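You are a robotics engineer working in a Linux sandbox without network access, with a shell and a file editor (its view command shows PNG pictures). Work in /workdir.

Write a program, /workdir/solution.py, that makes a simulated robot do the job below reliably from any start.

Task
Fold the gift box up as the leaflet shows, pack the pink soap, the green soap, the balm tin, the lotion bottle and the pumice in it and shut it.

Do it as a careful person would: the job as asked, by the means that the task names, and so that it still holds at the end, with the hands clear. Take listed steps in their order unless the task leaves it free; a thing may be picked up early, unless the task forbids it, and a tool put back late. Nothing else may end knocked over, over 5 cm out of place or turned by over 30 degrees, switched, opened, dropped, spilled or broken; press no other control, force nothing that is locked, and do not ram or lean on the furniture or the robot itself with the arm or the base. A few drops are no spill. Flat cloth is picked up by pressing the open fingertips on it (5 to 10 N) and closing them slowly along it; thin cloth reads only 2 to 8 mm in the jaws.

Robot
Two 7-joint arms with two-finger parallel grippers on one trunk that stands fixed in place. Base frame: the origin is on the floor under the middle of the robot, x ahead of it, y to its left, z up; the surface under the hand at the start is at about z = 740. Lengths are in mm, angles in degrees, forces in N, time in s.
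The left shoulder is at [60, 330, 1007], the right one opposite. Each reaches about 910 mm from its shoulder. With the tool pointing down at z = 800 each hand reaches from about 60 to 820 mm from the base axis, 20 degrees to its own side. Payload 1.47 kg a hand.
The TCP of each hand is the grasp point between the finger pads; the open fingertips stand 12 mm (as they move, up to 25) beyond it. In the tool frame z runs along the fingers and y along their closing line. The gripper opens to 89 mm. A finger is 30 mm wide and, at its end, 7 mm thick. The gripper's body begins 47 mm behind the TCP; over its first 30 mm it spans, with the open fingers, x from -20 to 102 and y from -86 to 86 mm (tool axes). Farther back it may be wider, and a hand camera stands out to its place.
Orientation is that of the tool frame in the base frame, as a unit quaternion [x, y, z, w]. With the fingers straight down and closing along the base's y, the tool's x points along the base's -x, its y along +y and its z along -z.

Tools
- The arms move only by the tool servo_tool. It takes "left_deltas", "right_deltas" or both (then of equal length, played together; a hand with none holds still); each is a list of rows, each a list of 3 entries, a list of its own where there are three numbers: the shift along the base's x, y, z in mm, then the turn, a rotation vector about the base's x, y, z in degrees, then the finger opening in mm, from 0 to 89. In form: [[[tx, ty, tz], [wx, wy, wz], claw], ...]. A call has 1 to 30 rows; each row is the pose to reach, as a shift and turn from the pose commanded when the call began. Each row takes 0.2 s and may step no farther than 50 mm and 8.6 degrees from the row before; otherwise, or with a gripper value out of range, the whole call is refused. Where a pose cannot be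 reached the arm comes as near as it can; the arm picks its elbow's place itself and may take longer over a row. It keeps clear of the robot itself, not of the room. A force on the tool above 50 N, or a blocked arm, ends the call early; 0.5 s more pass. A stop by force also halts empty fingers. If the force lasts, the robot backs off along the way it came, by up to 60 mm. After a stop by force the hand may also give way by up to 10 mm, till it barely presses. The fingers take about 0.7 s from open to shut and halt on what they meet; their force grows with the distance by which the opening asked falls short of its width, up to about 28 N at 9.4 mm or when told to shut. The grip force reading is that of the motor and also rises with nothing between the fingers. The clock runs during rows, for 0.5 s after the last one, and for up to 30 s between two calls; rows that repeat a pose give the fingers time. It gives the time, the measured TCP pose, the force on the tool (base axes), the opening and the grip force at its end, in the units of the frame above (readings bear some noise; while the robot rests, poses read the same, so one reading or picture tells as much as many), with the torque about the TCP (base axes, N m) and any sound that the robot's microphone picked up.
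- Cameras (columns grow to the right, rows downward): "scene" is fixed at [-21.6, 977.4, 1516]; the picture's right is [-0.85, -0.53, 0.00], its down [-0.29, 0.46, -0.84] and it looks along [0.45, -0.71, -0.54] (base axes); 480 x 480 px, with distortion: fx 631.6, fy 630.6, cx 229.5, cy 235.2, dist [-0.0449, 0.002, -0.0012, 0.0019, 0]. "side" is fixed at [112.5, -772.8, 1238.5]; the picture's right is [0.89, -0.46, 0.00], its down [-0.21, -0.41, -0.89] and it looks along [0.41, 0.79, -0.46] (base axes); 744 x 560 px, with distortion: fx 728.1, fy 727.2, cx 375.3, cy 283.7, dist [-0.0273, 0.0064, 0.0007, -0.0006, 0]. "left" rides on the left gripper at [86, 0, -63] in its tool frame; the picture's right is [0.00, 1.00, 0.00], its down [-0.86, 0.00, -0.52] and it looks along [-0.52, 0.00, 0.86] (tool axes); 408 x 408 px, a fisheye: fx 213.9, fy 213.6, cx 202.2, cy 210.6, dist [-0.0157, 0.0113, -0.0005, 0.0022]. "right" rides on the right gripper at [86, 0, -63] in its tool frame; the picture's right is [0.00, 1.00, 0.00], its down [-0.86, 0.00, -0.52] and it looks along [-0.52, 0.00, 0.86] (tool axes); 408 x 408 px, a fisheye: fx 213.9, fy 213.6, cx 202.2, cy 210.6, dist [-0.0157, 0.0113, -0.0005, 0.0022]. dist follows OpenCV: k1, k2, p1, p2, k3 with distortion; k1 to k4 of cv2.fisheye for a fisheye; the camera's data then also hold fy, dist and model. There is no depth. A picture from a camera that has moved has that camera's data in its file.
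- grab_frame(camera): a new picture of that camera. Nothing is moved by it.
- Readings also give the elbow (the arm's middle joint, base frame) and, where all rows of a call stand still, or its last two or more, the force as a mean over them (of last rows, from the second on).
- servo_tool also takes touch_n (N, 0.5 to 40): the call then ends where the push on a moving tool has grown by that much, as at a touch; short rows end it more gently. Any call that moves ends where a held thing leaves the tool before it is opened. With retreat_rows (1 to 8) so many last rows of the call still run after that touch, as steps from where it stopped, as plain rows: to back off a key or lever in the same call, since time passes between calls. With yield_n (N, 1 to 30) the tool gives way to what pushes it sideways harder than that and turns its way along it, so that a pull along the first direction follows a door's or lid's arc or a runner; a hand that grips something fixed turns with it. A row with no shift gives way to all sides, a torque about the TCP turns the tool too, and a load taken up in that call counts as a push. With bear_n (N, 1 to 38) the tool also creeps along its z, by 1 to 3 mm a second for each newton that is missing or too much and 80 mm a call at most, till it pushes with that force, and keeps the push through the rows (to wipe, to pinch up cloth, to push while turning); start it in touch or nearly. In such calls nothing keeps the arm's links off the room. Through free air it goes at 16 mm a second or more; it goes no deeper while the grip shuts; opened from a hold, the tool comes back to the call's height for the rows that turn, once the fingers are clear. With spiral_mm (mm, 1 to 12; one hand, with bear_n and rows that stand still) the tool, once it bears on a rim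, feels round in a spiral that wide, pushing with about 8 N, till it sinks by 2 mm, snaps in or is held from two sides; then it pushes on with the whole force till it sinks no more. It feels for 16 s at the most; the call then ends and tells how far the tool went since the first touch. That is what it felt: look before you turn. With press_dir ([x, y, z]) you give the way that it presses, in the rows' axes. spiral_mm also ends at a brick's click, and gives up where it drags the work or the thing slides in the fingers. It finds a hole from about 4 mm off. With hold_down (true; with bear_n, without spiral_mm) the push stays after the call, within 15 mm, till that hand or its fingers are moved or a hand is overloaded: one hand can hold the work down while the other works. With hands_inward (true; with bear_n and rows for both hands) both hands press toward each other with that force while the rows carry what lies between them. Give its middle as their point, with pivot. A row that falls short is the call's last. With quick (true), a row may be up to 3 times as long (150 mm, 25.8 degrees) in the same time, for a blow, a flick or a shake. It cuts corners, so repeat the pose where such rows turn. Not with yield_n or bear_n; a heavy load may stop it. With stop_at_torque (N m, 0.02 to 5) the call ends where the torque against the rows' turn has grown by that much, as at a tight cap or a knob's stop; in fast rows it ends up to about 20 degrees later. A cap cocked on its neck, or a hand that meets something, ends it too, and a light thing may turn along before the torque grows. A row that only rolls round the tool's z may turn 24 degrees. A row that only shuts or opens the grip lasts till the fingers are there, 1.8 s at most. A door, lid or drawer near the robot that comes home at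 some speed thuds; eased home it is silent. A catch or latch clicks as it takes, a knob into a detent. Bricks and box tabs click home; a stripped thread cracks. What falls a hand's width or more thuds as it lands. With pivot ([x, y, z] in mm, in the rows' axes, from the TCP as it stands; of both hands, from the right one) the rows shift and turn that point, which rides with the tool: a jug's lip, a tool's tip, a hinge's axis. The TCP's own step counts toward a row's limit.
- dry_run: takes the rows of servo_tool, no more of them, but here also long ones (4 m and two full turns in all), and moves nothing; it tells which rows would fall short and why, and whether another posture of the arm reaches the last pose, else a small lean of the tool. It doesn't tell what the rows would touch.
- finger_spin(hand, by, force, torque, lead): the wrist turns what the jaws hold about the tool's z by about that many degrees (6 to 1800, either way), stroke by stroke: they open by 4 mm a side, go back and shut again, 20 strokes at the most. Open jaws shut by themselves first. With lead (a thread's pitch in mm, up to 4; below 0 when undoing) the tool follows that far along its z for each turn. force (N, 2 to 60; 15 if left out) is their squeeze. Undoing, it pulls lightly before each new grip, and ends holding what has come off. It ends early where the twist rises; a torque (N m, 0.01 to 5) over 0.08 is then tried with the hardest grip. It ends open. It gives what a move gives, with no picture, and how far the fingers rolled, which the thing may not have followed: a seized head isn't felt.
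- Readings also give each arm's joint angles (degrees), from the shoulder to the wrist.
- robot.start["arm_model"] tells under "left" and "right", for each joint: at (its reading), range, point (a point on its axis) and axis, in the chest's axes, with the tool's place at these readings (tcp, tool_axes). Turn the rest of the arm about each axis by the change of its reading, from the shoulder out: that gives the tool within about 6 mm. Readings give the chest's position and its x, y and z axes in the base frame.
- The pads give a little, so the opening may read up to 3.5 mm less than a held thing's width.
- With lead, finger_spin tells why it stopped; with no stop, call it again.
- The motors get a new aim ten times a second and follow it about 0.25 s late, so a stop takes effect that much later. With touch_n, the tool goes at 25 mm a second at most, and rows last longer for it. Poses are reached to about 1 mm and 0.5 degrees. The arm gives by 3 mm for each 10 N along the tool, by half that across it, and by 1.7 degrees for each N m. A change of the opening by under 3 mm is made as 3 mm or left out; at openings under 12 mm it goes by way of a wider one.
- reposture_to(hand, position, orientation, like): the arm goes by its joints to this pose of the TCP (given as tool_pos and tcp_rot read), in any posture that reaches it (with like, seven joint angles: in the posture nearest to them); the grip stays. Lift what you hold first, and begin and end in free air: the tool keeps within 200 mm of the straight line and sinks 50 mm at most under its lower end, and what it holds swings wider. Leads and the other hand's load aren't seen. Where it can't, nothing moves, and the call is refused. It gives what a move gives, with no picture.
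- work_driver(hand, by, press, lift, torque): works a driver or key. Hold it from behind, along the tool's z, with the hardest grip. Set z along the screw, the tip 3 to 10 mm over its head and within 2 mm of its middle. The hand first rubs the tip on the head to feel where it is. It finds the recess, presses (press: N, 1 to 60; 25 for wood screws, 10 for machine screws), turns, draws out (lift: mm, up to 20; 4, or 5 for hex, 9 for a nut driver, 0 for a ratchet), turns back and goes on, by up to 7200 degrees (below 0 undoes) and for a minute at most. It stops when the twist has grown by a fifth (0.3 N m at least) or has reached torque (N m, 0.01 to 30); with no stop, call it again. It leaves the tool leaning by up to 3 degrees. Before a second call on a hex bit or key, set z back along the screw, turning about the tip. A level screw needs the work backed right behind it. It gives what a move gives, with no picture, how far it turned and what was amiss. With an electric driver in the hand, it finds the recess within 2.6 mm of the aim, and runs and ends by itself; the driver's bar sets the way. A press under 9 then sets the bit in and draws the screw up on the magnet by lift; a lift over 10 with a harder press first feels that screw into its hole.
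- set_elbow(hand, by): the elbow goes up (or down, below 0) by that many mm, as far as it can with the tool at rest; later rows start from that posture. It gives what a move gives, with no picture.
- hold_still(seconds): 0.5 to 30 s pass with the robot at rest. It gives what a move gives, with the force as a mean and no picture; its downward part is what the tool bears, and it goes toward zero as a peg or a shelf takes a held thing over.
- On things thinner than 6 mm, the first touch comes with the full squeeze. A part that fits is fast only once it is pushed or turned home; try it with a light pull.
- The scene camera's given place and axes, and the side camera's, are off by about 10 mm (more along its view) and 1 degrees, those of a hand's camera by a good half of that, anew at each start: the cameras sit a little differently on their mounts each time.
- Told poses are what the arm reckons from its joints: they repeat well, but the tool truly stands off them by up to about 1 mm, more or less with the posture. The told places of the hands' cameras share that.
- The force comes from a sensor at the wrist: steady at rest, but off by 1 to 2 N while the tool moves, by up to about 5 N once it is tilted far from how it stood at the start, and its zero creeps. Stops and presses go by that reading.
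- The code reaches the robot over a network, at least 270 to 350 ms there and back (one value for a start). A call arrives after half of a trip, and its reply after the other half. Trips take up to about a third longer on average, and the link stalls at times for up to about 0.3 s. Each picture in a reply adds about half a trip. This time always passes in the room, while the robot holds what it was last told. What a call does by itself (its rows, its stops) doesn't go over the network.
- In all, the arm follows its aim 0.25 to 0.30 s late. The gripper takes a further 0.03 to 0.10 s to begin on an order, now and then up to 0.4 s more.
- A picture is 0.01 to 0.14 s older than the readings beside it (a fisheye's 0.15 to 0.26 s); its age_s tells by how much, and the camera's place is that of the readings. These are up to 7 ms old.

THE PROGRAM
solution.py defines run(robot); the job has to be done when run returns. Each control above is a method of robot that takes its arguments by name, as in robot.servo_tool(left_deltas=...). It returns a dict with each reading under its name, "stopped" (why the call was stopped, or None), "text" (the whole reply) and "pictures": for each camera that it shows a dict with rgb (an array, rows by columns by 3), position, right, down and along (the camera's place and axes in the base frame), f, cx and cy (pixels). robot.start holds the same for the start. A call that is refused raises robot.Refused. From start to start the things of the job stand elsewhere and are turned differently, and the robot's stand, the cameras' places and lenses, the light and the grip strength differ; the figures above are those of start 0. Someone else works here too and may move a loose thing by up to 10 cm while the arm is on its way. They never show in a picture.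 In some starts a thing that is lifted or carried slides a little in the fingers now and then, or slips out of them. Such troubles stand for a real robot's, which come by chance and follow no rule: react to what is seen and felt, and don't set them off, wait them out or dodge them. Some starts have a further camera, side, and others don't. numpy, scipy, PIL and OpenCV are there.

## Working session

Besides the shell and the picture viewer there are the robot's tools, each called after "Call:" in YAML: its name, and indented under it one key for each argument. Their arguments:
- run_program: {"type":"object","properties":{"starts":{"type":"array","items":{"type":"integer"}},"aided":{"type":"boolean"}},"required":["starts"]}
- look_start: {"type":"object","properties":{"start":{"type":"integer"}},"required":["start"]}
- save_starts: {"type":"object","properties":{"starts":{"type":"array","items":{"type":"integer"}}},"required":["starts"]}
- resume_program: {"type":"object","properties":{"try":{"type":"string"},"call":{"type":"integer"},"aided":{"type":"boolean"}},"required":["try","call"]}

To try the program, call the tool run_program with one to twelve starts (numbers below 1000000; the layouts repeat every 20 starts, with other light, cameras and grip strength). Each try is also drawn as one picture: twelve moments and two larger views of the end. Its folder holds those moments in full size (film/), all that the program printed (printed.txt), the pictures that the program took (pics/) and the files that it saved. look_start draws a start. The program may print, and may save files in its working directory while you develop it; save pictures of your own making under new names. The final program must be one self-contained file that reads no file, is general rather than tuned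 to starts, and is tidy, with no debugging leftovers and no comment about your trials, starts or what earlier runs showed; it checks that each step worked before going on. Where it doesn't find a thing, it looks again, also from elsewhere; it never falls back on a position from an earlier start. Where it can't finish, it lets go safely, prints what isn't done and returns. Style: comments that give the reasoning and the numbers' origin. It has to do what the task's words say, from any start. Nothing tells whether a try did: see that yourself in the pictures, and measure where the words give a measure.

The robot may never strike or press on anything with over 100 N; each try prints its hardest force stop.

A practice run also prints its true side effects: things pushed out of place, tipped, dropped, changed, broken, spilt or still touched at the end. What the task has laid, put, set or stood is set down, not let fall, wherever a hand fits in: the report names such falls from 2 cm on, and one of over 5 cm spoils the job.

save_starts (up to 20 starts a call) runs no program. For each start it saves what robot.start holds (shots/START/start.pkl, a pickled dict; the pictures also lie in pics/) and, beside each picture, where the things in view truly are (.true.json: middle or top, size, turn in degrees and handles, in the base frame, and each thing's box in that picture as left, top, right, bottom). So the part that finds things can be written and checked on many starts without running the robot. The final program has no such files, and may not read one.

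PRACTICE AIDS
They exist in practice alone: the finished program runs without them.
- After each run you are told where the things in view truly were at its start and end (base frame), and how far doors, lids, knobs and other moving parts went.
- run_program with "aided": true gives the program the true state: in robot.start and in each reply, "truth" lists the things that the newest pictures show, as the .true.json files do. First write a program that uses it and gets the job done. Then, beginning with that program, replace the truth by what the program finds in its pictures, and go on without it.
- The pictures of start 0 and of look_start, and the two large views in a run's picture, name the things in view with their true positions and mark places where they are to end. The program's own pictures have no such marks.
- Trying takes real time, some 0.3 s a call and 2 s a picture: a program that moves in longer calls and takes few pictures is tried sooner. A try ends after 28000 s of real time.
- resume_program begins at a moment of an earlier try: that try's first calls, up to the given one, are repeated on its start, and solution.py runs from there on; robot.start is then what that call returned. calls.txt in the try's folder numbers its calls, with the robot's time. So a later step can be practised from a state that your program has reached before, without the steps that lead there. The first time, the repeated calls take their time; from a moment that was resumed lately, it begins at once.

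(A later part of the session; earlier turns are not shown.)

Call:
run_program:
  starts: [8,9,11,13,14,15,16,17]
  aided: true

```text
start 8: the program ran to its end; ended at 422 s after 203 calls; force stops 0; side effects: none; picture: runs/053_start8/film.png
truly, at the start (base frame, mm): gift box middle [421.0, 260.0, 741.0], turned -81.0 degrees; pink soap middle [443.0, -287.0, 759.0], turned 54.0 degrees; gift box inside top [423.0, 260.0, 743.0], turned -81.0 degrees; green soap middle [448.0, -143.0, 759.0], turned 54.0 degrees; balm tin middle [517.0, -192.0, 758.0], turned 54.0 degrees; lotion bottle middle [381.0, -236.0, 759.0], turned 54.0 degrees; pumice middle [319.0, -185.0, 759.0], turned 54.0 degrees; gift box fittings board middle [411.0, -177.0, 744.0], turned 54.0 degrees; gift box right front ear middle [341.0, 126.0, 741.0], turned to -0.0 degrees (shut 90.0, open 0.0); gift box right side middle [440.0, 141.0, 741.0], turned to 0.0 degrees (shut 90.0, open 0.0); gift box front wall middle [324.0, 245.0, 741.0], turned to -0.0 degrees (shut 90.0, open 0.0); gift box wall top middle [297.0, 241.0, 741.0], turned to -0.0 degrees (shut 90.0, open 0.0); gift box inner wall middle [270.0, 237.0, 741.0], turned to -0.0 degrees (shut 90.0, open 0.0); gift box right back ear middle [536.0, 156.0, 741.0], turned to 0.0 degrees (shut 90.0, open 0.0); gift box back wall middle [518.0, 275.0, 741.0], turned to -0.0 degrees (shut 90.0, open 0.0); gift box right lid wing middle [630.0, 181.0, 741.0], turned to 0.0 degrees (shut 90.0, open 0.0)
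truly, at the end (base frame, mm): gift box middle [418.0, 258.0, 742.0], turned -80.0 degrees; pink soap middle [443.0, -287.0, 759.0], turned 54.0 degrees; gift box inside top [419.0, 258.0, 743.0], turned -80.0 degrees; green soap middle [448.0, -143.0, 759.0], turned 54.0 degrees; balm tin middle [517.0, -192.0, 758.0], turned 54.0 degrees; lotion bottle middle [381.0, -236.0, 759.0], turned 54.0 degrees; pumice middle [319.0, -185.0, 759.0], turned 54.0 degrees; gift box inner wall middle [267.0, 232.0, 742.0], turned to -0.0 degrees (shut 90.0, open 0.0); gift box wall top middle [294.0, 237.0, 742.0], turned to -0.0 degrees (shut 90.0, open 0.0); gift box right front ear middle [357.0, 176.0, 769.0], turned to 84.5 degrees (shut 90.0, open 0.0); gift box front wall middle [321.0, 242.0, 742.0], turned to 0.0 degrees (shut 90.0, open 0.0); gift box left front ear middle [332.0, 315.0, 769.0], turned to 81.8 degrees (shut 90.0, open 0.0); gift box left back ear middle [479.0, 342.0, 768.0], turned to 81.4 degrees (shut 90.0, open 0.0); gift box right back ear middle [504.0, 199.0, 769.0], turned to 80.8 degrees (shut 90.0, open 0.0); gift box right side middle [435.0, 160.0, 765.0], turned to 82.1 degrees (shut 90.0, open 0.0); gift box left side middle [401.0, 356.0, 766.0], turned to 83.4 degrees (shut 90.0, open 0.0)
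truly, parts that move: gift box right front ear turns from 90 (shut) to 0 (open) degrees: -0 at the start, -6.9 to 156.5 on the way, 84.5 at the end; gift box right side turns from 90 (shut) to 0 (open) degrees: 0 at the start, 0 to 137.8 on the way, 82.1 at the end; gift box front wall turns from 90 (shut) to 0 (open) degrees: -0 at the start, -0 to 0.1 on the way, 0 at the end; gift box wall top turns from 90 (shut) to 0 (open) degrees: -0 at the start, -0 to -0 on the way, -0 at the end; gift box inner wall turns from 90 (shut) to 0 (open) degrees: -0 at the start, -0 to -0 on the way, -0 at the end; gift box right back ear turns from 90 (shut) to 0 (open) degrees: 0 at the start, -6.9 to 155 on the way, 80.8 at the end; gift box back wall turns from 90 (shut) to 0 (open) degrees: -0 at the start, -0 to 0.2 on the way, 0 at the end; gift box right lid wing turns from 90 (shut) to 0 (open) degrees: 0 at the start, 0 to 0 on the way, 0 at the end
[59] trying again: the edge of the left side slipped off the finger
[191] trying again: a pose was out of reach
[197] not done: front wall, flap, left wing, left back ear, right wing, righ

start 9: the program ran to its end; ended at 402 s after 183 calls; force stops 0; side effects: none; picture: runs/053_start9/film.png
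truly, at the start (base frame, mm): gift box middle [348.0, 236.0, 741.0], turned -42.0 degrees; pink soap middle [302.0, -280.0, 759.0], turned -38.0 degrees; gift box inside top [349.0, 237.0, 743.0], turned -42.0 degrees; green soap middle [446.0, -290.0, 759.0], turned -38.0 degrees; balm tin middle [394.0, -357.0, 758.0], turned -38.0 degrees; lotion bottle middle [355.0, -220.0, 759.0], turned -38.0 degrees; pumice middle [408.0, -160.0, 759.0], turned -38.0 degrees; gift box fittings board middle [412.0, -252.0, 744.0], turned -38.0 degrees; gift box right front ear middle [370.0, 81.0, 741.0], turned to -0.0 degrees (shut 90.0, open 0.0); gift box right side middle [437.0, 155.0, 741.0], turned to 0.0 degrees (shut 90.0, open 0.0); gift box wall top middle [264.0, 143.0, 741.0], turned to -0.0 degrees (shut 90.0, open 0.0); gift box front wall middle [282.0, 163.0, 741.0], turned to -0.0 degrees (shut 90.0, open 0.0); gift box inner wall middle [245.0, 123.0, 741.0], turned to -0.0 degrees (shut 90.0, open 0.0); gift box right back ear middle [503.0, 227.0, 741.0], turned to 0.0 degrees (shut 90.0, open 0.0); gift box back wall middle [414.0, 309.0, 741.0], turned to -0.0 degrees (shut 90.0, open 0.0); gift box left front ear middle [192.0, 243.0, 741.0], turned to -0.0 degrees (shut 90.0, open 0.0)
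truly, at the end (base frame, mm): gift box middle [420.0, 238.0, 741.0], turned -86.0 degrees; pink soap middle [302.0, -280.0, 759.0], turned -38.0 degrees; gift box inside top [421.0, 238.0, 743.0], turned -86.0 degrees; green soap middle [446.0, -290.0, 759.0], turned -38.0 degrees; balm tin middle [394.0, -357.0, 758.0], turned -38.0 degrees; lotion bottle middle [355.0, -220.0, 759.0], turned -38.0 degrees; pumice middle [408.0, -160.0, 759.0], turned -38.0 degrees; gift box inner wall middle [267.0, 227.0, 742.0], turned to -0.0 degrees (shut 90.0, open 0.0); gift box wall top middle [294.0, 229.0, 742.0], turned to -0.0 degrees (shut 90.0, open 0.0); gift box right front ear middle [350.0, 161.0, 769.0], turned to 81.1 degrees (shut 90.0, open 0.0); gift box front wall middle [322.0, 231.0, 742.0], turned to 0.0 degrees (shut 90.0, open 0.0); gift box left front ear middle [342.0, 303.0, 769.0], turned to 85.7 degrees (shut 90.0, open 0.0); gift box left back ear middle [489.0, 317.0, 769.0], turned to 80.6 degrees (shut 90.0, open 0.0); gift box right back ear middle [499.0, 170.0, 769.0], turned to 81.7 degrees (shut 90.0, open 0.0); gift box right side middle [427.0, 138.0, 765.0], turned to 82.1 degrees (shut 90.0, open 0.0); gift box left side middle [412.0, 337.0, 765.0], turned to 82.4 degrees (shut 90.0, open 0.0)
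truly, parts that move: gift box right front ear turns from 90 (shut) to 0 (open) degrees: -0 at the start, -6.6 to 156.2 on the way, 81.1 at the end; gift box right side turns from 90 (shut) to 0 (open) degrees: 0 at the start, 0 to 137.7 on the way, 82.1 at the end; gift box wall top turns from 90 (shut) to 0 (open) degrees: -0 at the start, -0 to -0 on the way, -0 at the end; gift box front wall turns from 90 (shut) to 0 (open) degrees: -0 at the start, -0 to 0.2 on the way, 0 at the end; gift box inner wall turns from 90 (shut) to 0 (open) degrees: -0 at the start, -0 to -0 on the way, -0 at the end; gift box right back ear turns from 90 (shut) to 0 (open) degrees: 0 at the start, -6.5 to 157.5 on the way, 81.7 at the end; gift box back wall turns from 90 (shut) to 0 (open) degrees: -0 at the start, -0.4 to 0.2 on the way, 0 at the end; gift box left front ear turns from 90 (shut) to 0 (open) degrees: -0 at the start, -7.8 to 159.8 on the way, 85.7 at the end
[171] trying again: a pose was out of reach
[177] not done: front wall, flap, left wing, left back ear, right wing, righ

start 11: the program ran to its end; ended at 1228 s after 598 calls; force stops 0; side effects: none; picture: runs/053_start11/film.png
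truly, at the start (base frame, mm): gift box middle [366.0, 291.0, 741.0], turned -63.0 degrees; pink soap middle [335.0, -36.0, 759.0], turned -73.0 degrees; gift box inside top [367.0, 292.0, 743.0], turned -63.0 degrees; green soap middle [446.0, -128.0, 759.0], turned -73.0 degrees; balm tin middle [364.0, -152.0, 758.0], turned -73.0 degrees; lotion bottle middle [413.0, -18.0, 759.0], turned -73.0 degrees; pumice middle [491.0, 0.0, 759.0], turned -73.0 degrees; gift box fittings board middle [441.0, -77.0, 744.0], turned -73.0 degrees; gift box right side middle [420.0, 183.0, 741.0], turned to 0.0 degrees (shut 90.0, open 0.0); gift box right back ear middle [507.0, 228.0, 741.0], turned to 0.0 degrees (shut 90.0, open 0.0); gift box back wall middle [453.0, 335.0, 741.0], turned to -0.0 degrees (shut 90.0, open 0.0); gift box front wall middle [278.0, 247.0, 741.0], turned to -0.0 degrees (shut 90.0, open 0.0); gift box right front ear middle [331.0, 138.0, 741.0], turned to -0.0 degrees (shut 90.0, open 0.0); gift box wall top middle [253.0, 235.0, 741.0], turned to -0.0 degrees (shut 90.0, open 0.0); gift box inner wall middle [229.0, 222.0, 741.0], turned to -0.0 degrees (shut 90.0, open 0.0); gift box left side middle [311.0, 399.0, 741.0], turned to 0.0 degrees (shut 90.0, open 0.0)
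truly, at the end (base frame, mm): gift box middle [346.0, 221.0, 741.0], turned -88.0 degrees; pink soap middle [316.0, 278.0, 753.0], turned 3.0 degrees; gift box inside top [348.0, 221.0, 743.0], turned -88.0 degrees; green soap middle [317.0, 223.0, 753.0], turned 2.0 degrees; balm tin middle [377.0, 274.0, 752.0], turned 18.0 degrees; lotion bottle middle [381.0, 181.0, 753.0], turned -87.0 degrees; pumice middle [321.0, 165.0, 753.0], turned 3.0 degrees; gift box right lid wing middle [352.0, 129.0, 771.0], turned to 87.7 degrees (shut 90.0, open 0.0); gift box left lid wing middle [344.0, 314.0, 771.0], turned to 87.7 degrees (shut 90.0, open 0.0); gift box right side middle [350.0, 125.0, 766.0], turned to 89.5 degrees (shut 90.0, open 0.0); gift box left side middle [342.0, 318.0, 766.0], turned to 89.2 degrees (shut 90.0, open 0.0); gift box left back ear middle [413.0, 294.0, 766.0], turned to 91.6 degrees (shut 90.0, open 0.0); gift box right back ear middle [419.0, 154.0, 766.0], turned to 91.5 degrees (shut 90.0, open 0.0); gift box lid middle [351.0, 221.0, 789.0], turned to 90.0 degrees (shut 90.0, open 0.0); gift box right front ear middle [278.0, 151.0, 766.0], turned to 89.6 degrees (shut 90.0, open 0.0); gift box left front ear middle [272.0, 286.0, 766.0], turned to 89.6 degrees (shut 90.0, open 0.0)
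truly, parts that move: gift box right side turns from 90 (shut) to 0 (open) degrees: 0 at the start, 0 to 138 on the way, 89.5 at the end; gift box right back ear turns from 90 (shut) to 0 (open) degrees: 0 at the start, -7.2 to 163.1 on the way, 91.5 at the end; gift box back wall turns from 90 (shut) to 0 (open) degrees: -0 at the start, -0.2 to 90.5 on the way, 90.5 at the end; gift box front wall turns from 90 (shut) to 0 (open) degrees: -0 at the start, -0.2 to 90.7 on the way, 89.5 at the end; gift box right front ear turns from 90 (shut) to 0 (open) degrees: -0 at the start, -7.2 to 159.2 on the way, 89.6 at the end; gift box wall top turns from 90 (shut) to 0 (open) degrees: -0 at the start, -0 to 83.4 on the way, 81.8 at the end; gift box inner wall turns from 90 (shut) to 0 (open) degrees: -0 at the start, -0 to 123.1 on the way, 97.2 at the end; gift box left side turns from 90 (shut) to 0 (open) degrees: 0 at the start, 0 to 141.5 on the way, 89.2 at the end
[58] trying again: the edge of the left side slipped off the finger
[312] trying again: the edge of the flap slipped off the finger
[482] trying again: the green soap is no longer where it was seen

start 13: the program ran to its end; ended at 445 s after 215 calls; force stops 0; side effects: none; picture: runs/053_start13/film.png
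truly, at the start (base frame, mm): gift box middle [401.0, 265.0, 741.0], turned -78.0 degrees; pink soap middle [374.0, -7.0, 759.0], turned -120.0 degrees; gift box inside top [403.0, 265.0, 743.0], turned -78.0 degrees; green soap middle [384.0, -151.0, 759.0], turned -120.0 degrees; balm tin middle [310.0, -109.0, 758.0], turned -120.0 degrees; lotion bottle middle [441.0, -51.0, 759.0], turned -120.0 degrees; pumice middle [508.0, -94.0, 759.0], turned -120.0 degrees; gift box fittings board middle [417.0, -112.0, 744.0], turned -120.0 degrees; gift box right side middle [426.0, 147.0, 741.0], turned to 0.0 degrees (shut 90.0, open 0.0); gift box right back ear middle [522.0, 167.0, 741.0], turned to 0.0 degrees (shut 90.0, open 0.0); gift box right front ear middle [329.0, 126.0, 741.0], turned to -0.0 degrees (shut 90.0, open 0.0); gift box back wall middle [497.0, 285.0, 741.0], turned to -0.0 degrees (shut 90.0, open 0.0); gift box front wall middle [305.0, 244.0, 741.0], turned to -0.0 degrees (shut 90.0, open 0.0); gift box wall top middle [278.0, 238.0, 741.0], turned to -0.0 degrees (shut 90.0, open 0.0); gift box inner wall middle [252.0, 233.0, 741.0], turned to 0.0 degrees (shut 90.0, open 0.0); gift box left side middle [376.0, 383.0, 741.0], turned to 0.0 degrees (shut 90.0, open 0.0)
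truly, at the end (base frame, mm): gift box middle [426.0, 240.0, 741.0], turned -86.0 degrees; pink soap middle [374.0, -7.0, 759.0], turned -120.0 degrees; gift box inside top [427.0, 240.0, 743.0], turned -86.0 degrees; green soap middle [384.0, -151.0, 759.0], turned -120.0 degrees; balm tin middle [310.0, -109.0, 758.0], turned -120.0 degrees; lotion bottle middle [441.0, -51.0, 759.0], turned -120.0 degrees; pumice middle [508.0, -94.0, 759.0], turned -120.0 degrees; gift box inner wall middle [273.0, 230.0, 742.0], turned to -0.0 degrees (shut 90.0, open 0.0); gift box wall top middle [300.0, 232.0, 742.0], turned to -0.0 degrees (shut 90.0, open 0.0); gift box right front ear middle [355.0, 164.0, 769.0], turned to 81.1 degrees (shut 90.0, open 0.0); gift box front wall middle [328.0, 233.0, 742.0], turned to 0.1 degrees (shut 90.0, open 0.0); gift box left front ear middle [346.0, 305.0, 768.0], turned to 81.4 degrees (shut 90.0, open 0.0); gift box left back ear middle [496.0, 318.0, 768.0], turned to 79.3 degrees (shut 90.0, open 0.0); gift box right back ear middle [505.0, 172.0, 769.0], turned to 81.1 degrees (shut 90.0, open 0.0); gift box left side middle [419.0, 339.0, 766.0], turned to 84.5 degrees (shut 90.0, open 0.0); gift box back wall middle [524.0, 247.0, 742.0], turned to 0.0 degrees (shut 90.0, open 0.0)
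truly, parts that move: gift box right side turns from 90 (shut) to 0 (open) degrees: 0 at the start, 0 to 139 on the way, 82.7 at the end; gift box right back ear turns from 90 (shut) to 0 (open) degrees: 0 at the start, -9.4 to 154.2 on the way, 81.1 at the end; gift box right front ear turns from 90 (shut) to 0 (open) degrees: -0 at the start, -9.4 to 155.5 on the way, 81.1 at the end; gift box back wall turns from 90 (shut) to 0 (open) degrees: -0 at the start, -0 to 0.2 on the way, 0 at the end; gift box front wall turns from 90 (shut) to 0 (open) degrees: -0 at the start, -0 to 0.1 on the way, 0.1 at the end; gift box wall top turns from 90 (shut) to 0 (open) degrees: -0 at the start, -0 to -0 on the way, -0 at the end; gift box inner wall turns from 90 (shut) to 0 (open) degrees: 0 at the start, 0 to 0 on the way, -0 at the end; gift box left side turns from 90 (shut) to 0 (open) degrees: 0 at the start, 0 to 141.7 on the way, 84.5 at the end
[59] trying again: the edge of the left side slipped off the finger
[203] trying again: a pose was out of reach
[209] not done: front wall, flap, left wing, left back ear, right wing, righ

start 14: the program ran to its end; ended at 1187 s after 579 calls; force stops 0; side effects: none; picture: runs/053_start14/film.png
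truly, at the start (base frame, mm): gift box middle [475.0, 157.0, 741.0], turned -17.0 degrees; pink soap middle [526.0, -119.0, 759.0], turned -155.0 degrees; gift box inside top [476.0, 159.0, 743.0], turned -17.0 degrees; green soap middle [452.0, -242.0, 759.0], turned -155.0 degrees; balm tin middle [416.0, -165.0, 758.0], turned -155.0 degrees; lotion bottle middle [556.0, -193.0, 759.0], turned -155.0 degrees; pumice middle [585.0, -268.0, 759.0], turned -155.0 degrees; gift box fittings board middle [501.0, -230.0, 744.0], turned -155.0 degrees; gift box front wall middle [447.0, 63.0, 741.0], turned to -0.0 degrees (shut 90.0, open 0.0); gift box wall top middle [439.0, 37.0, 741.0], turned to -0.0 degrees (shut 90.0, open 0.0); gift box inner wall middle [431.0, 11.0, 741.0], turned to -0.0 degrees (shut 90.0, open 0.0); gift box left front ear middle [331.0, 97.0, 741.0], turned to -0.0 degrees (shut 90.0, open 0.0); gift box right front ear middle [561.0, 27.0, 741.0], turned to -0.0 degrees (shut 90.0, open 0.0); gift box left side middle [360.0, 192.0, 741.0], turned to 0.0 degrees (shut 90.0, open 0.0); gift box right side middle [591.0, 122.0, 741.0], turned to 0.0 degrees (shut 90.0, open 0.0); gift box back wall middle [504.0, 251.0, 741.0], turned to -0.0 degrees (shut 90.0, open 0.0)
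truly, at the end (base frame, mm): gift box middle [338.0, 158.0, 741.0], turned -85.0 degrees; pink soap middle [308.0, 214.0, 753.0], turned 4.0 degrees; gift box inside top [339.0, 158.0, 743.0], turned -85.0 degrees; green soap middle [312.0, 159.0, 753.0], turned 5.0 degrees; balm tin middle [371.0, 211.0, 752.0], turned -60.0 degrees; lotion bottle middle [377.0, 120.0, 753.0], turned -86.0 degrees; pumice middle [317.0, 104.0, 753.0], turned 4.0 degrees; gift box right lid wing middle [347.0, 66.0, 770.0], turned to 87.7 degrees (shut 90.0, open 0.0); gift box right side middle [345.0, 61.0, 766.0], turned to 89.2 degrees (shut 90.0, open 0.0); gift box left lid wing middle [332.0, 251.0, 770.0], turned to 87.7 degrees (shut 90.0, open 0.0); gift box left side middle [330.0, 254.0, 766.0], turned to 89.2 degrees (shut 90.0, open 0.0); gift box left back ear middle [402.0, 233.0, 766.0], turned to 91.7 degrees (shut 90.0, open 0.0); gift box right back ear middle [413.0, 94.0, 766.0], turned to 91.3 degrees (shut 90.0, open 0.0); gift box lid middle [342.0, 158.0, 789.0], turned to 90.2 degrees (shut 90.0, open 0.0); gift box right front ear middle [272.0, 85.0, 766.0], turned to 89.6 degrees (shut 90.0, open 0.0); gift box back wall middle [411.0, 164.0, 766.0], turned to 90.5 degrees (shut 90.0, open 0.0)
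truly, parts that move: gift box front wall turns from 90 (shut) to 0 (open) degrees: -0 at the start, -0.2 to 90.7 on the way, 89.5 at the end; gift box wall top turns from 90 (shut) to 0 (open) degrees: -0 at the start, -0 to 80.9 on the way, 79.6 at the end; gift box inner wall turns from 90 (shut) to 0 (open) degrees: -0 at the start, -0 to 123.9 on the way, 99.4 at the end; gift box left front ear turns from 90 (shut) to 0 (open) degrees: -0 at the start, -12.9 to 158.3 on the way, 89.6 at the end; gift box right front ear turns from 90 (shut) to 0 (open) degrees: -0 at the start, -1.8 to 157.6 on the way, 89.6 at the end; gift box left side turns from 90 (shut) to 0 (open) degrees: 0 at the start, 0 to 140.7 on the way, 89.2 at the end; gift box right side turns from 90 (shut) to 0 (open) degrees: 0 at the start, 0 to 135.2 on the way, 89.2 at the end; gift box back wall turns from 90 (shut) to 0 (open) degrees: -0 at the start, -0.2 to 90.6 on the way, 90.5 at the end
[116] trying again: the edge of the left side slipped off the finger
[336] trying again: the edge of the left wing slipped off the finger

start 15: the program ran to its end; ended at 1228 s after 589 calls; force stops 0; side effects: none; picture: runs/053_start15/film.png
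truly, at the start (base frame, mm): gift box middle [431.0, 297.0, 741.0], turned -91.0 degrees; pink soap middle [332.0, -74.0, 759.0], turned -57.0 degrees; gift box inside top [433.0, 297.0, 743.0], turned -91.0 degrees; green soap middle [464.0, -131.0, 759.0], turned -57.0 degrees; balm tin middle [393.0, -177.0, 758.0], turned -57.0 degrees; lotion bottle middle [402.0, -34.0, 759.0], turned -57.0 degrees; pumice middle [472.0, 5.0, 759.0], turned -57.0 degrees; gift box fittings board middle [446.0, -84.0, 744.0], turned -57.0 degrees; gift box right side middle [428.0, 177.0, 741.0], turned to 0.0 degrees (shut 90.0, open 0.0); gift box front wall middle [333.0, 300.0, 741.0], turned to -0.0 degrees (shut 90.0, open 0.0); gift box right front ear middle [328.0, 179.0, 741.0], turned to -0.0 degrees (shut 90.0, open 0.0); gift box wall top middle [305.0, 300.0, 741.0], turned to -0.0 degrees (shut 90.0, open 0.0); gift box inner wall middle [278.0, 301.0, 741.0], turned to 0.0 degrees (shut 90.0, open 0.0); gift box back wall middle [529.0, 295.0, 741.0], turned to -0.0 degrees (shut 90.0, open 0.0); gift box right back ear middle [526.0, 175.0, 741.0], turned to 0.0 degrees (shut 90.0, open 0.0); gift box left side middle [434.0, 418.0, 741.0], turned to 0.0 degrees (shut 90.0, open 0.0)
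truly, at the end (base frame, mm): gift box middle [276.0, 263.0, 741.0], turned -87.0 degrees; pink soap middle [248.0, 321.0, 753.0], turned 2.0 degrees; gift box inside top [278.0, 263.0, 743.0], turned -87.0 degrees; green soap middle [250.0, 267.0, 753.0], turned 3.0 degrees; balm tin middle [310.0, 317.0, 752.0], turned 35.0 degrees; lotion bottle middle [313.0, 226.0, 753.0], turned -88.0 degrees; pumice middle [253.0, 211.0, 753.0], turned 2.0 degrees; gift box right lid wing middle [282.0, 170.0, 771.0], turned to 87.6 degrees (shut 90.0, open 0.0); gift box left lid wing middle [273.0, 355.0, 771.0], turned to 87.6 degrees (shut 90.0, open 0.0); gift box right side middle [280.0, 166.0, 766.0], turned to 89.2 degrees (shut 90.0, open 0.0); gift box left side middle [272.0, 359.0, 766.0], turned to 89.2 degrees (shut 90.0, open 0.0); gift box left back ear middle [343.0, 335.0, 766.0], turned to 92.2 degrees (shut 90.0, open 0.0); gift box right back ear middle [348.0, 196.0, 766.0], turned to 93.1 degrees (shut 90.0, open 0.0); gift box lid middle [281.0, 263.0, 789.0], turned to 89.7 degrees (shut 90.0, open 0.0); gift box right front ear middle [208.0, 192.0, 766.0], turned to 89.6 degrees (shut 90.0, open 0.0); gift box left front ear middle [202.0, 327.0, 766.0], turned to 89.6 degrees (shut 90.0, open 0.0)
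truly, parts that move: gift box right side turns from 90 (shut) to 0 (open) degrees: 0 at the start, 0 to 138.4 on the way, 89.2 at the end; gift box front wall turns from 90 (shut) to 0 (open) degrees: -0 at the start, -0.2 to 90.7 on the way, 89.5 at the end; gift box right front ear turns from 90 (shut) to 0 (open) degrees: -0 at the start, -8 to 156.6 on the way, 89.6 at the end; gift box wall top turns from 90 (shut) to 0 (open) degrees: -0 at the start, -0 to 82.8 on the way, 80.9 at the end; gift box inner wall turns from 90 (shut) to 0 (open) degrees: 0 at the start, 0 to 123.2 on the way, 98.2 at the end; gift box back wall turns from 90 (shut) to 0 (open) degrees: -0 at the start, -0.5 to 90.6 on the way, 90.6 at the end; gift box right back ear turns from 90 (shut) to 0 (open) degrees: 0 at the start, -8 to 161 on the way, 93.1 at the end; gift box left side turns from 90 (shut) to 0 (open) degrees: 0 at the start, 0 to 138.5 on the way, 89.2 at the end
[59] trying again: the edge of the left side slipped off the finger
[316] trying again: the edge of the flap slipped off the finger

start 16: the program ran to its end; ended at 1267 s after 613 calls; force stops 1, the hardest at 50 N; side effects: none; picture: runs/053_start16/film.png
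truly, at the start (base frame, mm): gift box middle [439.0, 58.0, 741.0], turned -66.0 degrees; pink soap middle [442.0, -409.0, 759.0], turned 27.0 degrees; gift box inside top [441.0, 59.0, 743.0], turned -66.0 degrees; green soap middle [513.0, -284.0, 759.0], turned 27.0 degrees; balm tin middle [551.0, -360.0, 758.0], turned 27.0 degrees; lotion bottle middle [410.0, -335.0, 759.0], turned 27.0 degrees; pumice middle [379.0, -262.0, 759.0], turned 27.0 degrees; gift box front wall middle [349.0, 18.0, 741.0], turned to -0.0 degrees (shut 90.0, open 0.0); gift box right front ear middle [396.0, -93.0, 741.0], turned to -0.0 degrees (shut 90.0, open 0.0); gift box wall top middle [324.0, 7.0, 741.0], turned to -0.0 degrees (shut 90.0, open 0.0); gift box inner wall middle [299.0, -4.0, 741.0], turned to 0.0 degrees (shut 90.0, open 0.0); gift box right side middle [488.0, -53.0, 741.0], turned to 0.0 degrees (shut 90.0, open 0.0); gift box left front ear middle [299.0, 128.0, 741.0], turned to -0.0 degrees (shut 90.0, open 0.0); gift box fittings board middle [464.0, -297.0, 744.0], turned 27.0 degrees; gift box back wall middle [529.0, 97.0, 741.0], turned to -0.0 degrees (shut 90.0, open 0.0); gift box right back ear middle [577.0, -13.0, 741.0], turned to 0.0 degrees (shut 90.0, open 0.0)
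truly, at the end (base frame, mm): gift box middle [335.0, 138.0, 741.0], turned -88.0 degrees; pink soap middle [304.0, 197.0, 753.0], turned -177.0 degrees; gift box inside top [336.0, 138.0, 743.0], turned -88.0 degrees; green soap middle [307.0, 141.0, 753.0], turned -177.0 degrees; balm tin middle [367.0, 191.0, 752.0], turned 149.0 degrees; lotion bottle middle [370.0, 117.0, 753.0], turned 92.0 degrees; pumice middle [310.0, 86.0, 753.0], turned -178.0 degrees; gift box right lid wing middle [340.0, 45.0, 771.0], turned to 87.7 degrees (shut 90.0, open 0.0); gift box left lid wing middle [333.0, 231.0, 771.0], turned to 87.7 degrees (shut 90.0, open 0.0); gift box right side middle [339.0, 41.0, 766.0], turned to 89.2 degrees (shut 90.0, open 0.0); gift box left side middle [331.0, 235.0, 766.0], turned to 89.2 degrees (shut 90.0, open 0.0); gift box left back ear middle [401.0, 210.0, 766.0], turned to 93.3 degrees (shut 90.0, open 0.0); gift box right back ear middle [407.0, 71.0, 766.0], turned to 92.8 degrees (shut 90.0, open 0.0); gift box lid middle [339.0, 138.0, 789.0], turned to 90.0 degrees (shut 90.0, open 0.0); gift box right front ear middle [267.0, 67.0, 766.0], turned to 89.6 degrees (shut 90.0, open 0.0); gift box left front ear middle [261.0, 203.0, 766.0], turned to 89.6 degrees (shut 90.0, open 0.0)
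truly, parts that move: gift box front wall turns from 90 (shut) to 0 (open) degrees: -0 at the start, -0.1 to 90.7 on the way, 89.5 at the end; gift box right front ear turns from 90 (shut) to 0 (open) degrees: -0 at the start, -6.5 to 158.5 on the way, 89.6 at the end; gift box wall top turns from 90 (shut) to 0 (open) degrees: -0 at the start, -0 to 82.2 on the way, 80.6 at the end; gift box inner wall turns from 90 (shut) to 0 (open) degrees: 0 at the start, 0 to 126.7 on the way, 98.4 at the end; gift box right side turns from 90 (shut) to 0 (open) degrees: 0 at the start, 0 to 137.7 on the way, 89.2 at the end; gift box left front ear turns from 90 (shut) to 0 (open) degrees: -0 at the start, -5.4 to 158.7 on the way, 89.6 at the end; gift box back wall turns from 90 (shut) to 0 (open) degrees: -0 at the start, -0.5 to 90.6 on the way, 90.6 at the end; gift box right back ear turns from 90 (shut) to 0 (open) degrees: 0 at the start, -6.5 to 161.6 on the way, 92.8 at the end
[47] trying again: the edge of the left side slipped off the finger
[223] trying again: the inner wall is blocked
[317] trying again: the edge of the flap slipped off the finger
[368] trying again: the edge of the left wing slipped off the finger

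start 17: the program ran to its end; ended at 1131 s after 554 calls; force stops 0; side effects: none; picture: runs/053_start17/film.png
truly, at the start (base frame, mm): gift box middle [427.0, 86.0, 741.0], turned -62.0 degrees; pink soap middle [407.0, -176.0, 759.0], turned -109.0 degrees; gift box inside top [428.0, 87.0, 743.0], turned -62.0 degrees; green soap middle [443.0, -316.0, 759.0], turned -109.0 degrees; balm tin middle [363.0, -288.0, 758.0], turned -109.0 degrees; lotion bottle middle [481.0, -207.0, 759.0], turned -109.0 degrees; pumice middle [555.0, -238.0, 759.0], turned -109.0 degrees; gift box back wall middle [514.0, 132.0, 741.0], turned to -0.0 degrees (shut 90.0, open 0.0); gift box right side middle [483.0, -20.0, 741.0], turned to 0.0 degrees (shut 90.0, open 0.0); gift box fittings board middle [469.0, -272.0, 744.0], turned -109.0 degrees; gift box right back ear middle [569.0, 25.0, 741.0], turned to 0.0 degrees (shut 90.0, open 0.0); gift box front wall middle [340.0, 40.0, 741.0], turned to -0.0 degrees (shut 90.0, open 0.0); gift box wall top middle [316.0, 27.0, 741.0], turned to -0.0 degrees (shut 90.0, open 0.0); gift box left side middle [370.0, 193.0, 741.0], turned to 0.0 degrees (shut 90.0, open 0.0); gift box right front ear middle [395.0, -67.0, 741.0], turned to -0.0 degrees (shut 90.0, open 0.0); gift box left back ear middle [457.0, 238.0, 741.0], turned to 0.0 degrees (shut 90.0, open 0.0)
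truly, at the end (base frame, mm): gift box middle [338.0, 159.0, 741.0], turned -86.0 degrees; pink soap middle [309.0, 216.0, 753.0], turned 3.0 degrees; gift box inside top [340.0, 159.0, 743.0], turned -86.0 degrees; green soap middle [311.0, 162.0, 753.0], turned 3.0 degrees; balm tin middle [371.0, 213.0, 752.0], turned -1.0 degrees; lotion bottle middle [374.0, 121.0, 753.0], turned -87.0 degrees; pumice middle [315.0, 106.0, 753.0], turned 3.0 degrees; gift box right lid wing middle [346.0, 67.0, 771.0], turned to 87.6 degrees (shut 90.0, open 0.0); gift box right side middle [344.0, 63.0, 766.0], turned to 89.2 degrees (shut 90.0, open 0.0); gift box left lid wing middle [334.0, 252.0, 771.0], turned to 87.6 degrees (shut 90.0, open 0.0); gift box left side middle [332.0, 256.0, 766.0], turned to 89.2 degrees (shut 90.0, open 0.0); gift box left back ear middle [404.0, 233.0, 766.0], turned to 90.7 degrees (shut 90.0, open 0.0); gift box right back ear middle [412.0, 94.0, 766.0], turned to 91.8 degrees (shut 90.0, open 0.0); gift box lid middle [343.0, 160.0, 789.0], turned to 89.9 degrees (shut 90.0, open 0.0); gift box right front ear middle [272.0, 87.0, 766.0], turned to 89.6 degrees (shut 90.0, open 0.0); gift box back wall middle [412.0, 164.0, 766.0], turned to 90.5 degrees (shut 90.0, open 0.0)
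truly, parts that move: gift box back wall turns from 90 (shut) to 0 (open) degrees: -0 at the start, -0.3 to 90.5 on the way, 90.5 at the end; gift box right side turns from 90 (shut) to 0 (open) degrees: 0 at the start, 0 to 138.4 on the way, 89.2 at the end; gift box right back ear turns from 90 (shut) to 0 (open) degrees: 0 at the start, -8.1 to 159.1 on the way, 91.8 at the end; gift box front wall turns from 90 (shut) to 0 (open) degrees: -0 at the start, -0.2 to 90.6 on the way, 89.5 at the end; gift box wall top turns from 90 (shut) to 0 (open) degrees: -0 at the start, -0 to 80.2 on the way, 78.2 at the end; gift box left side turns from 90 (shut) to 0 (open) degrees: 0 at the start, 0 to 141.6 on the way, 89.2 at the end; gift box right front ear turns from 90 (shut) to 0 (open) degrees: -0 at the start, -8.1 to 159.3 on the way, 89.6 at the end; gift box left back ear turns from 90 (shut) to 0 (open) degrees: 0 at the start, -14.7 to 157.7 on the way, 90.7 at the end
[91] trying again: the right front ear caught on something
[311] trying again: the edge of the left wing slipped off the finger
```

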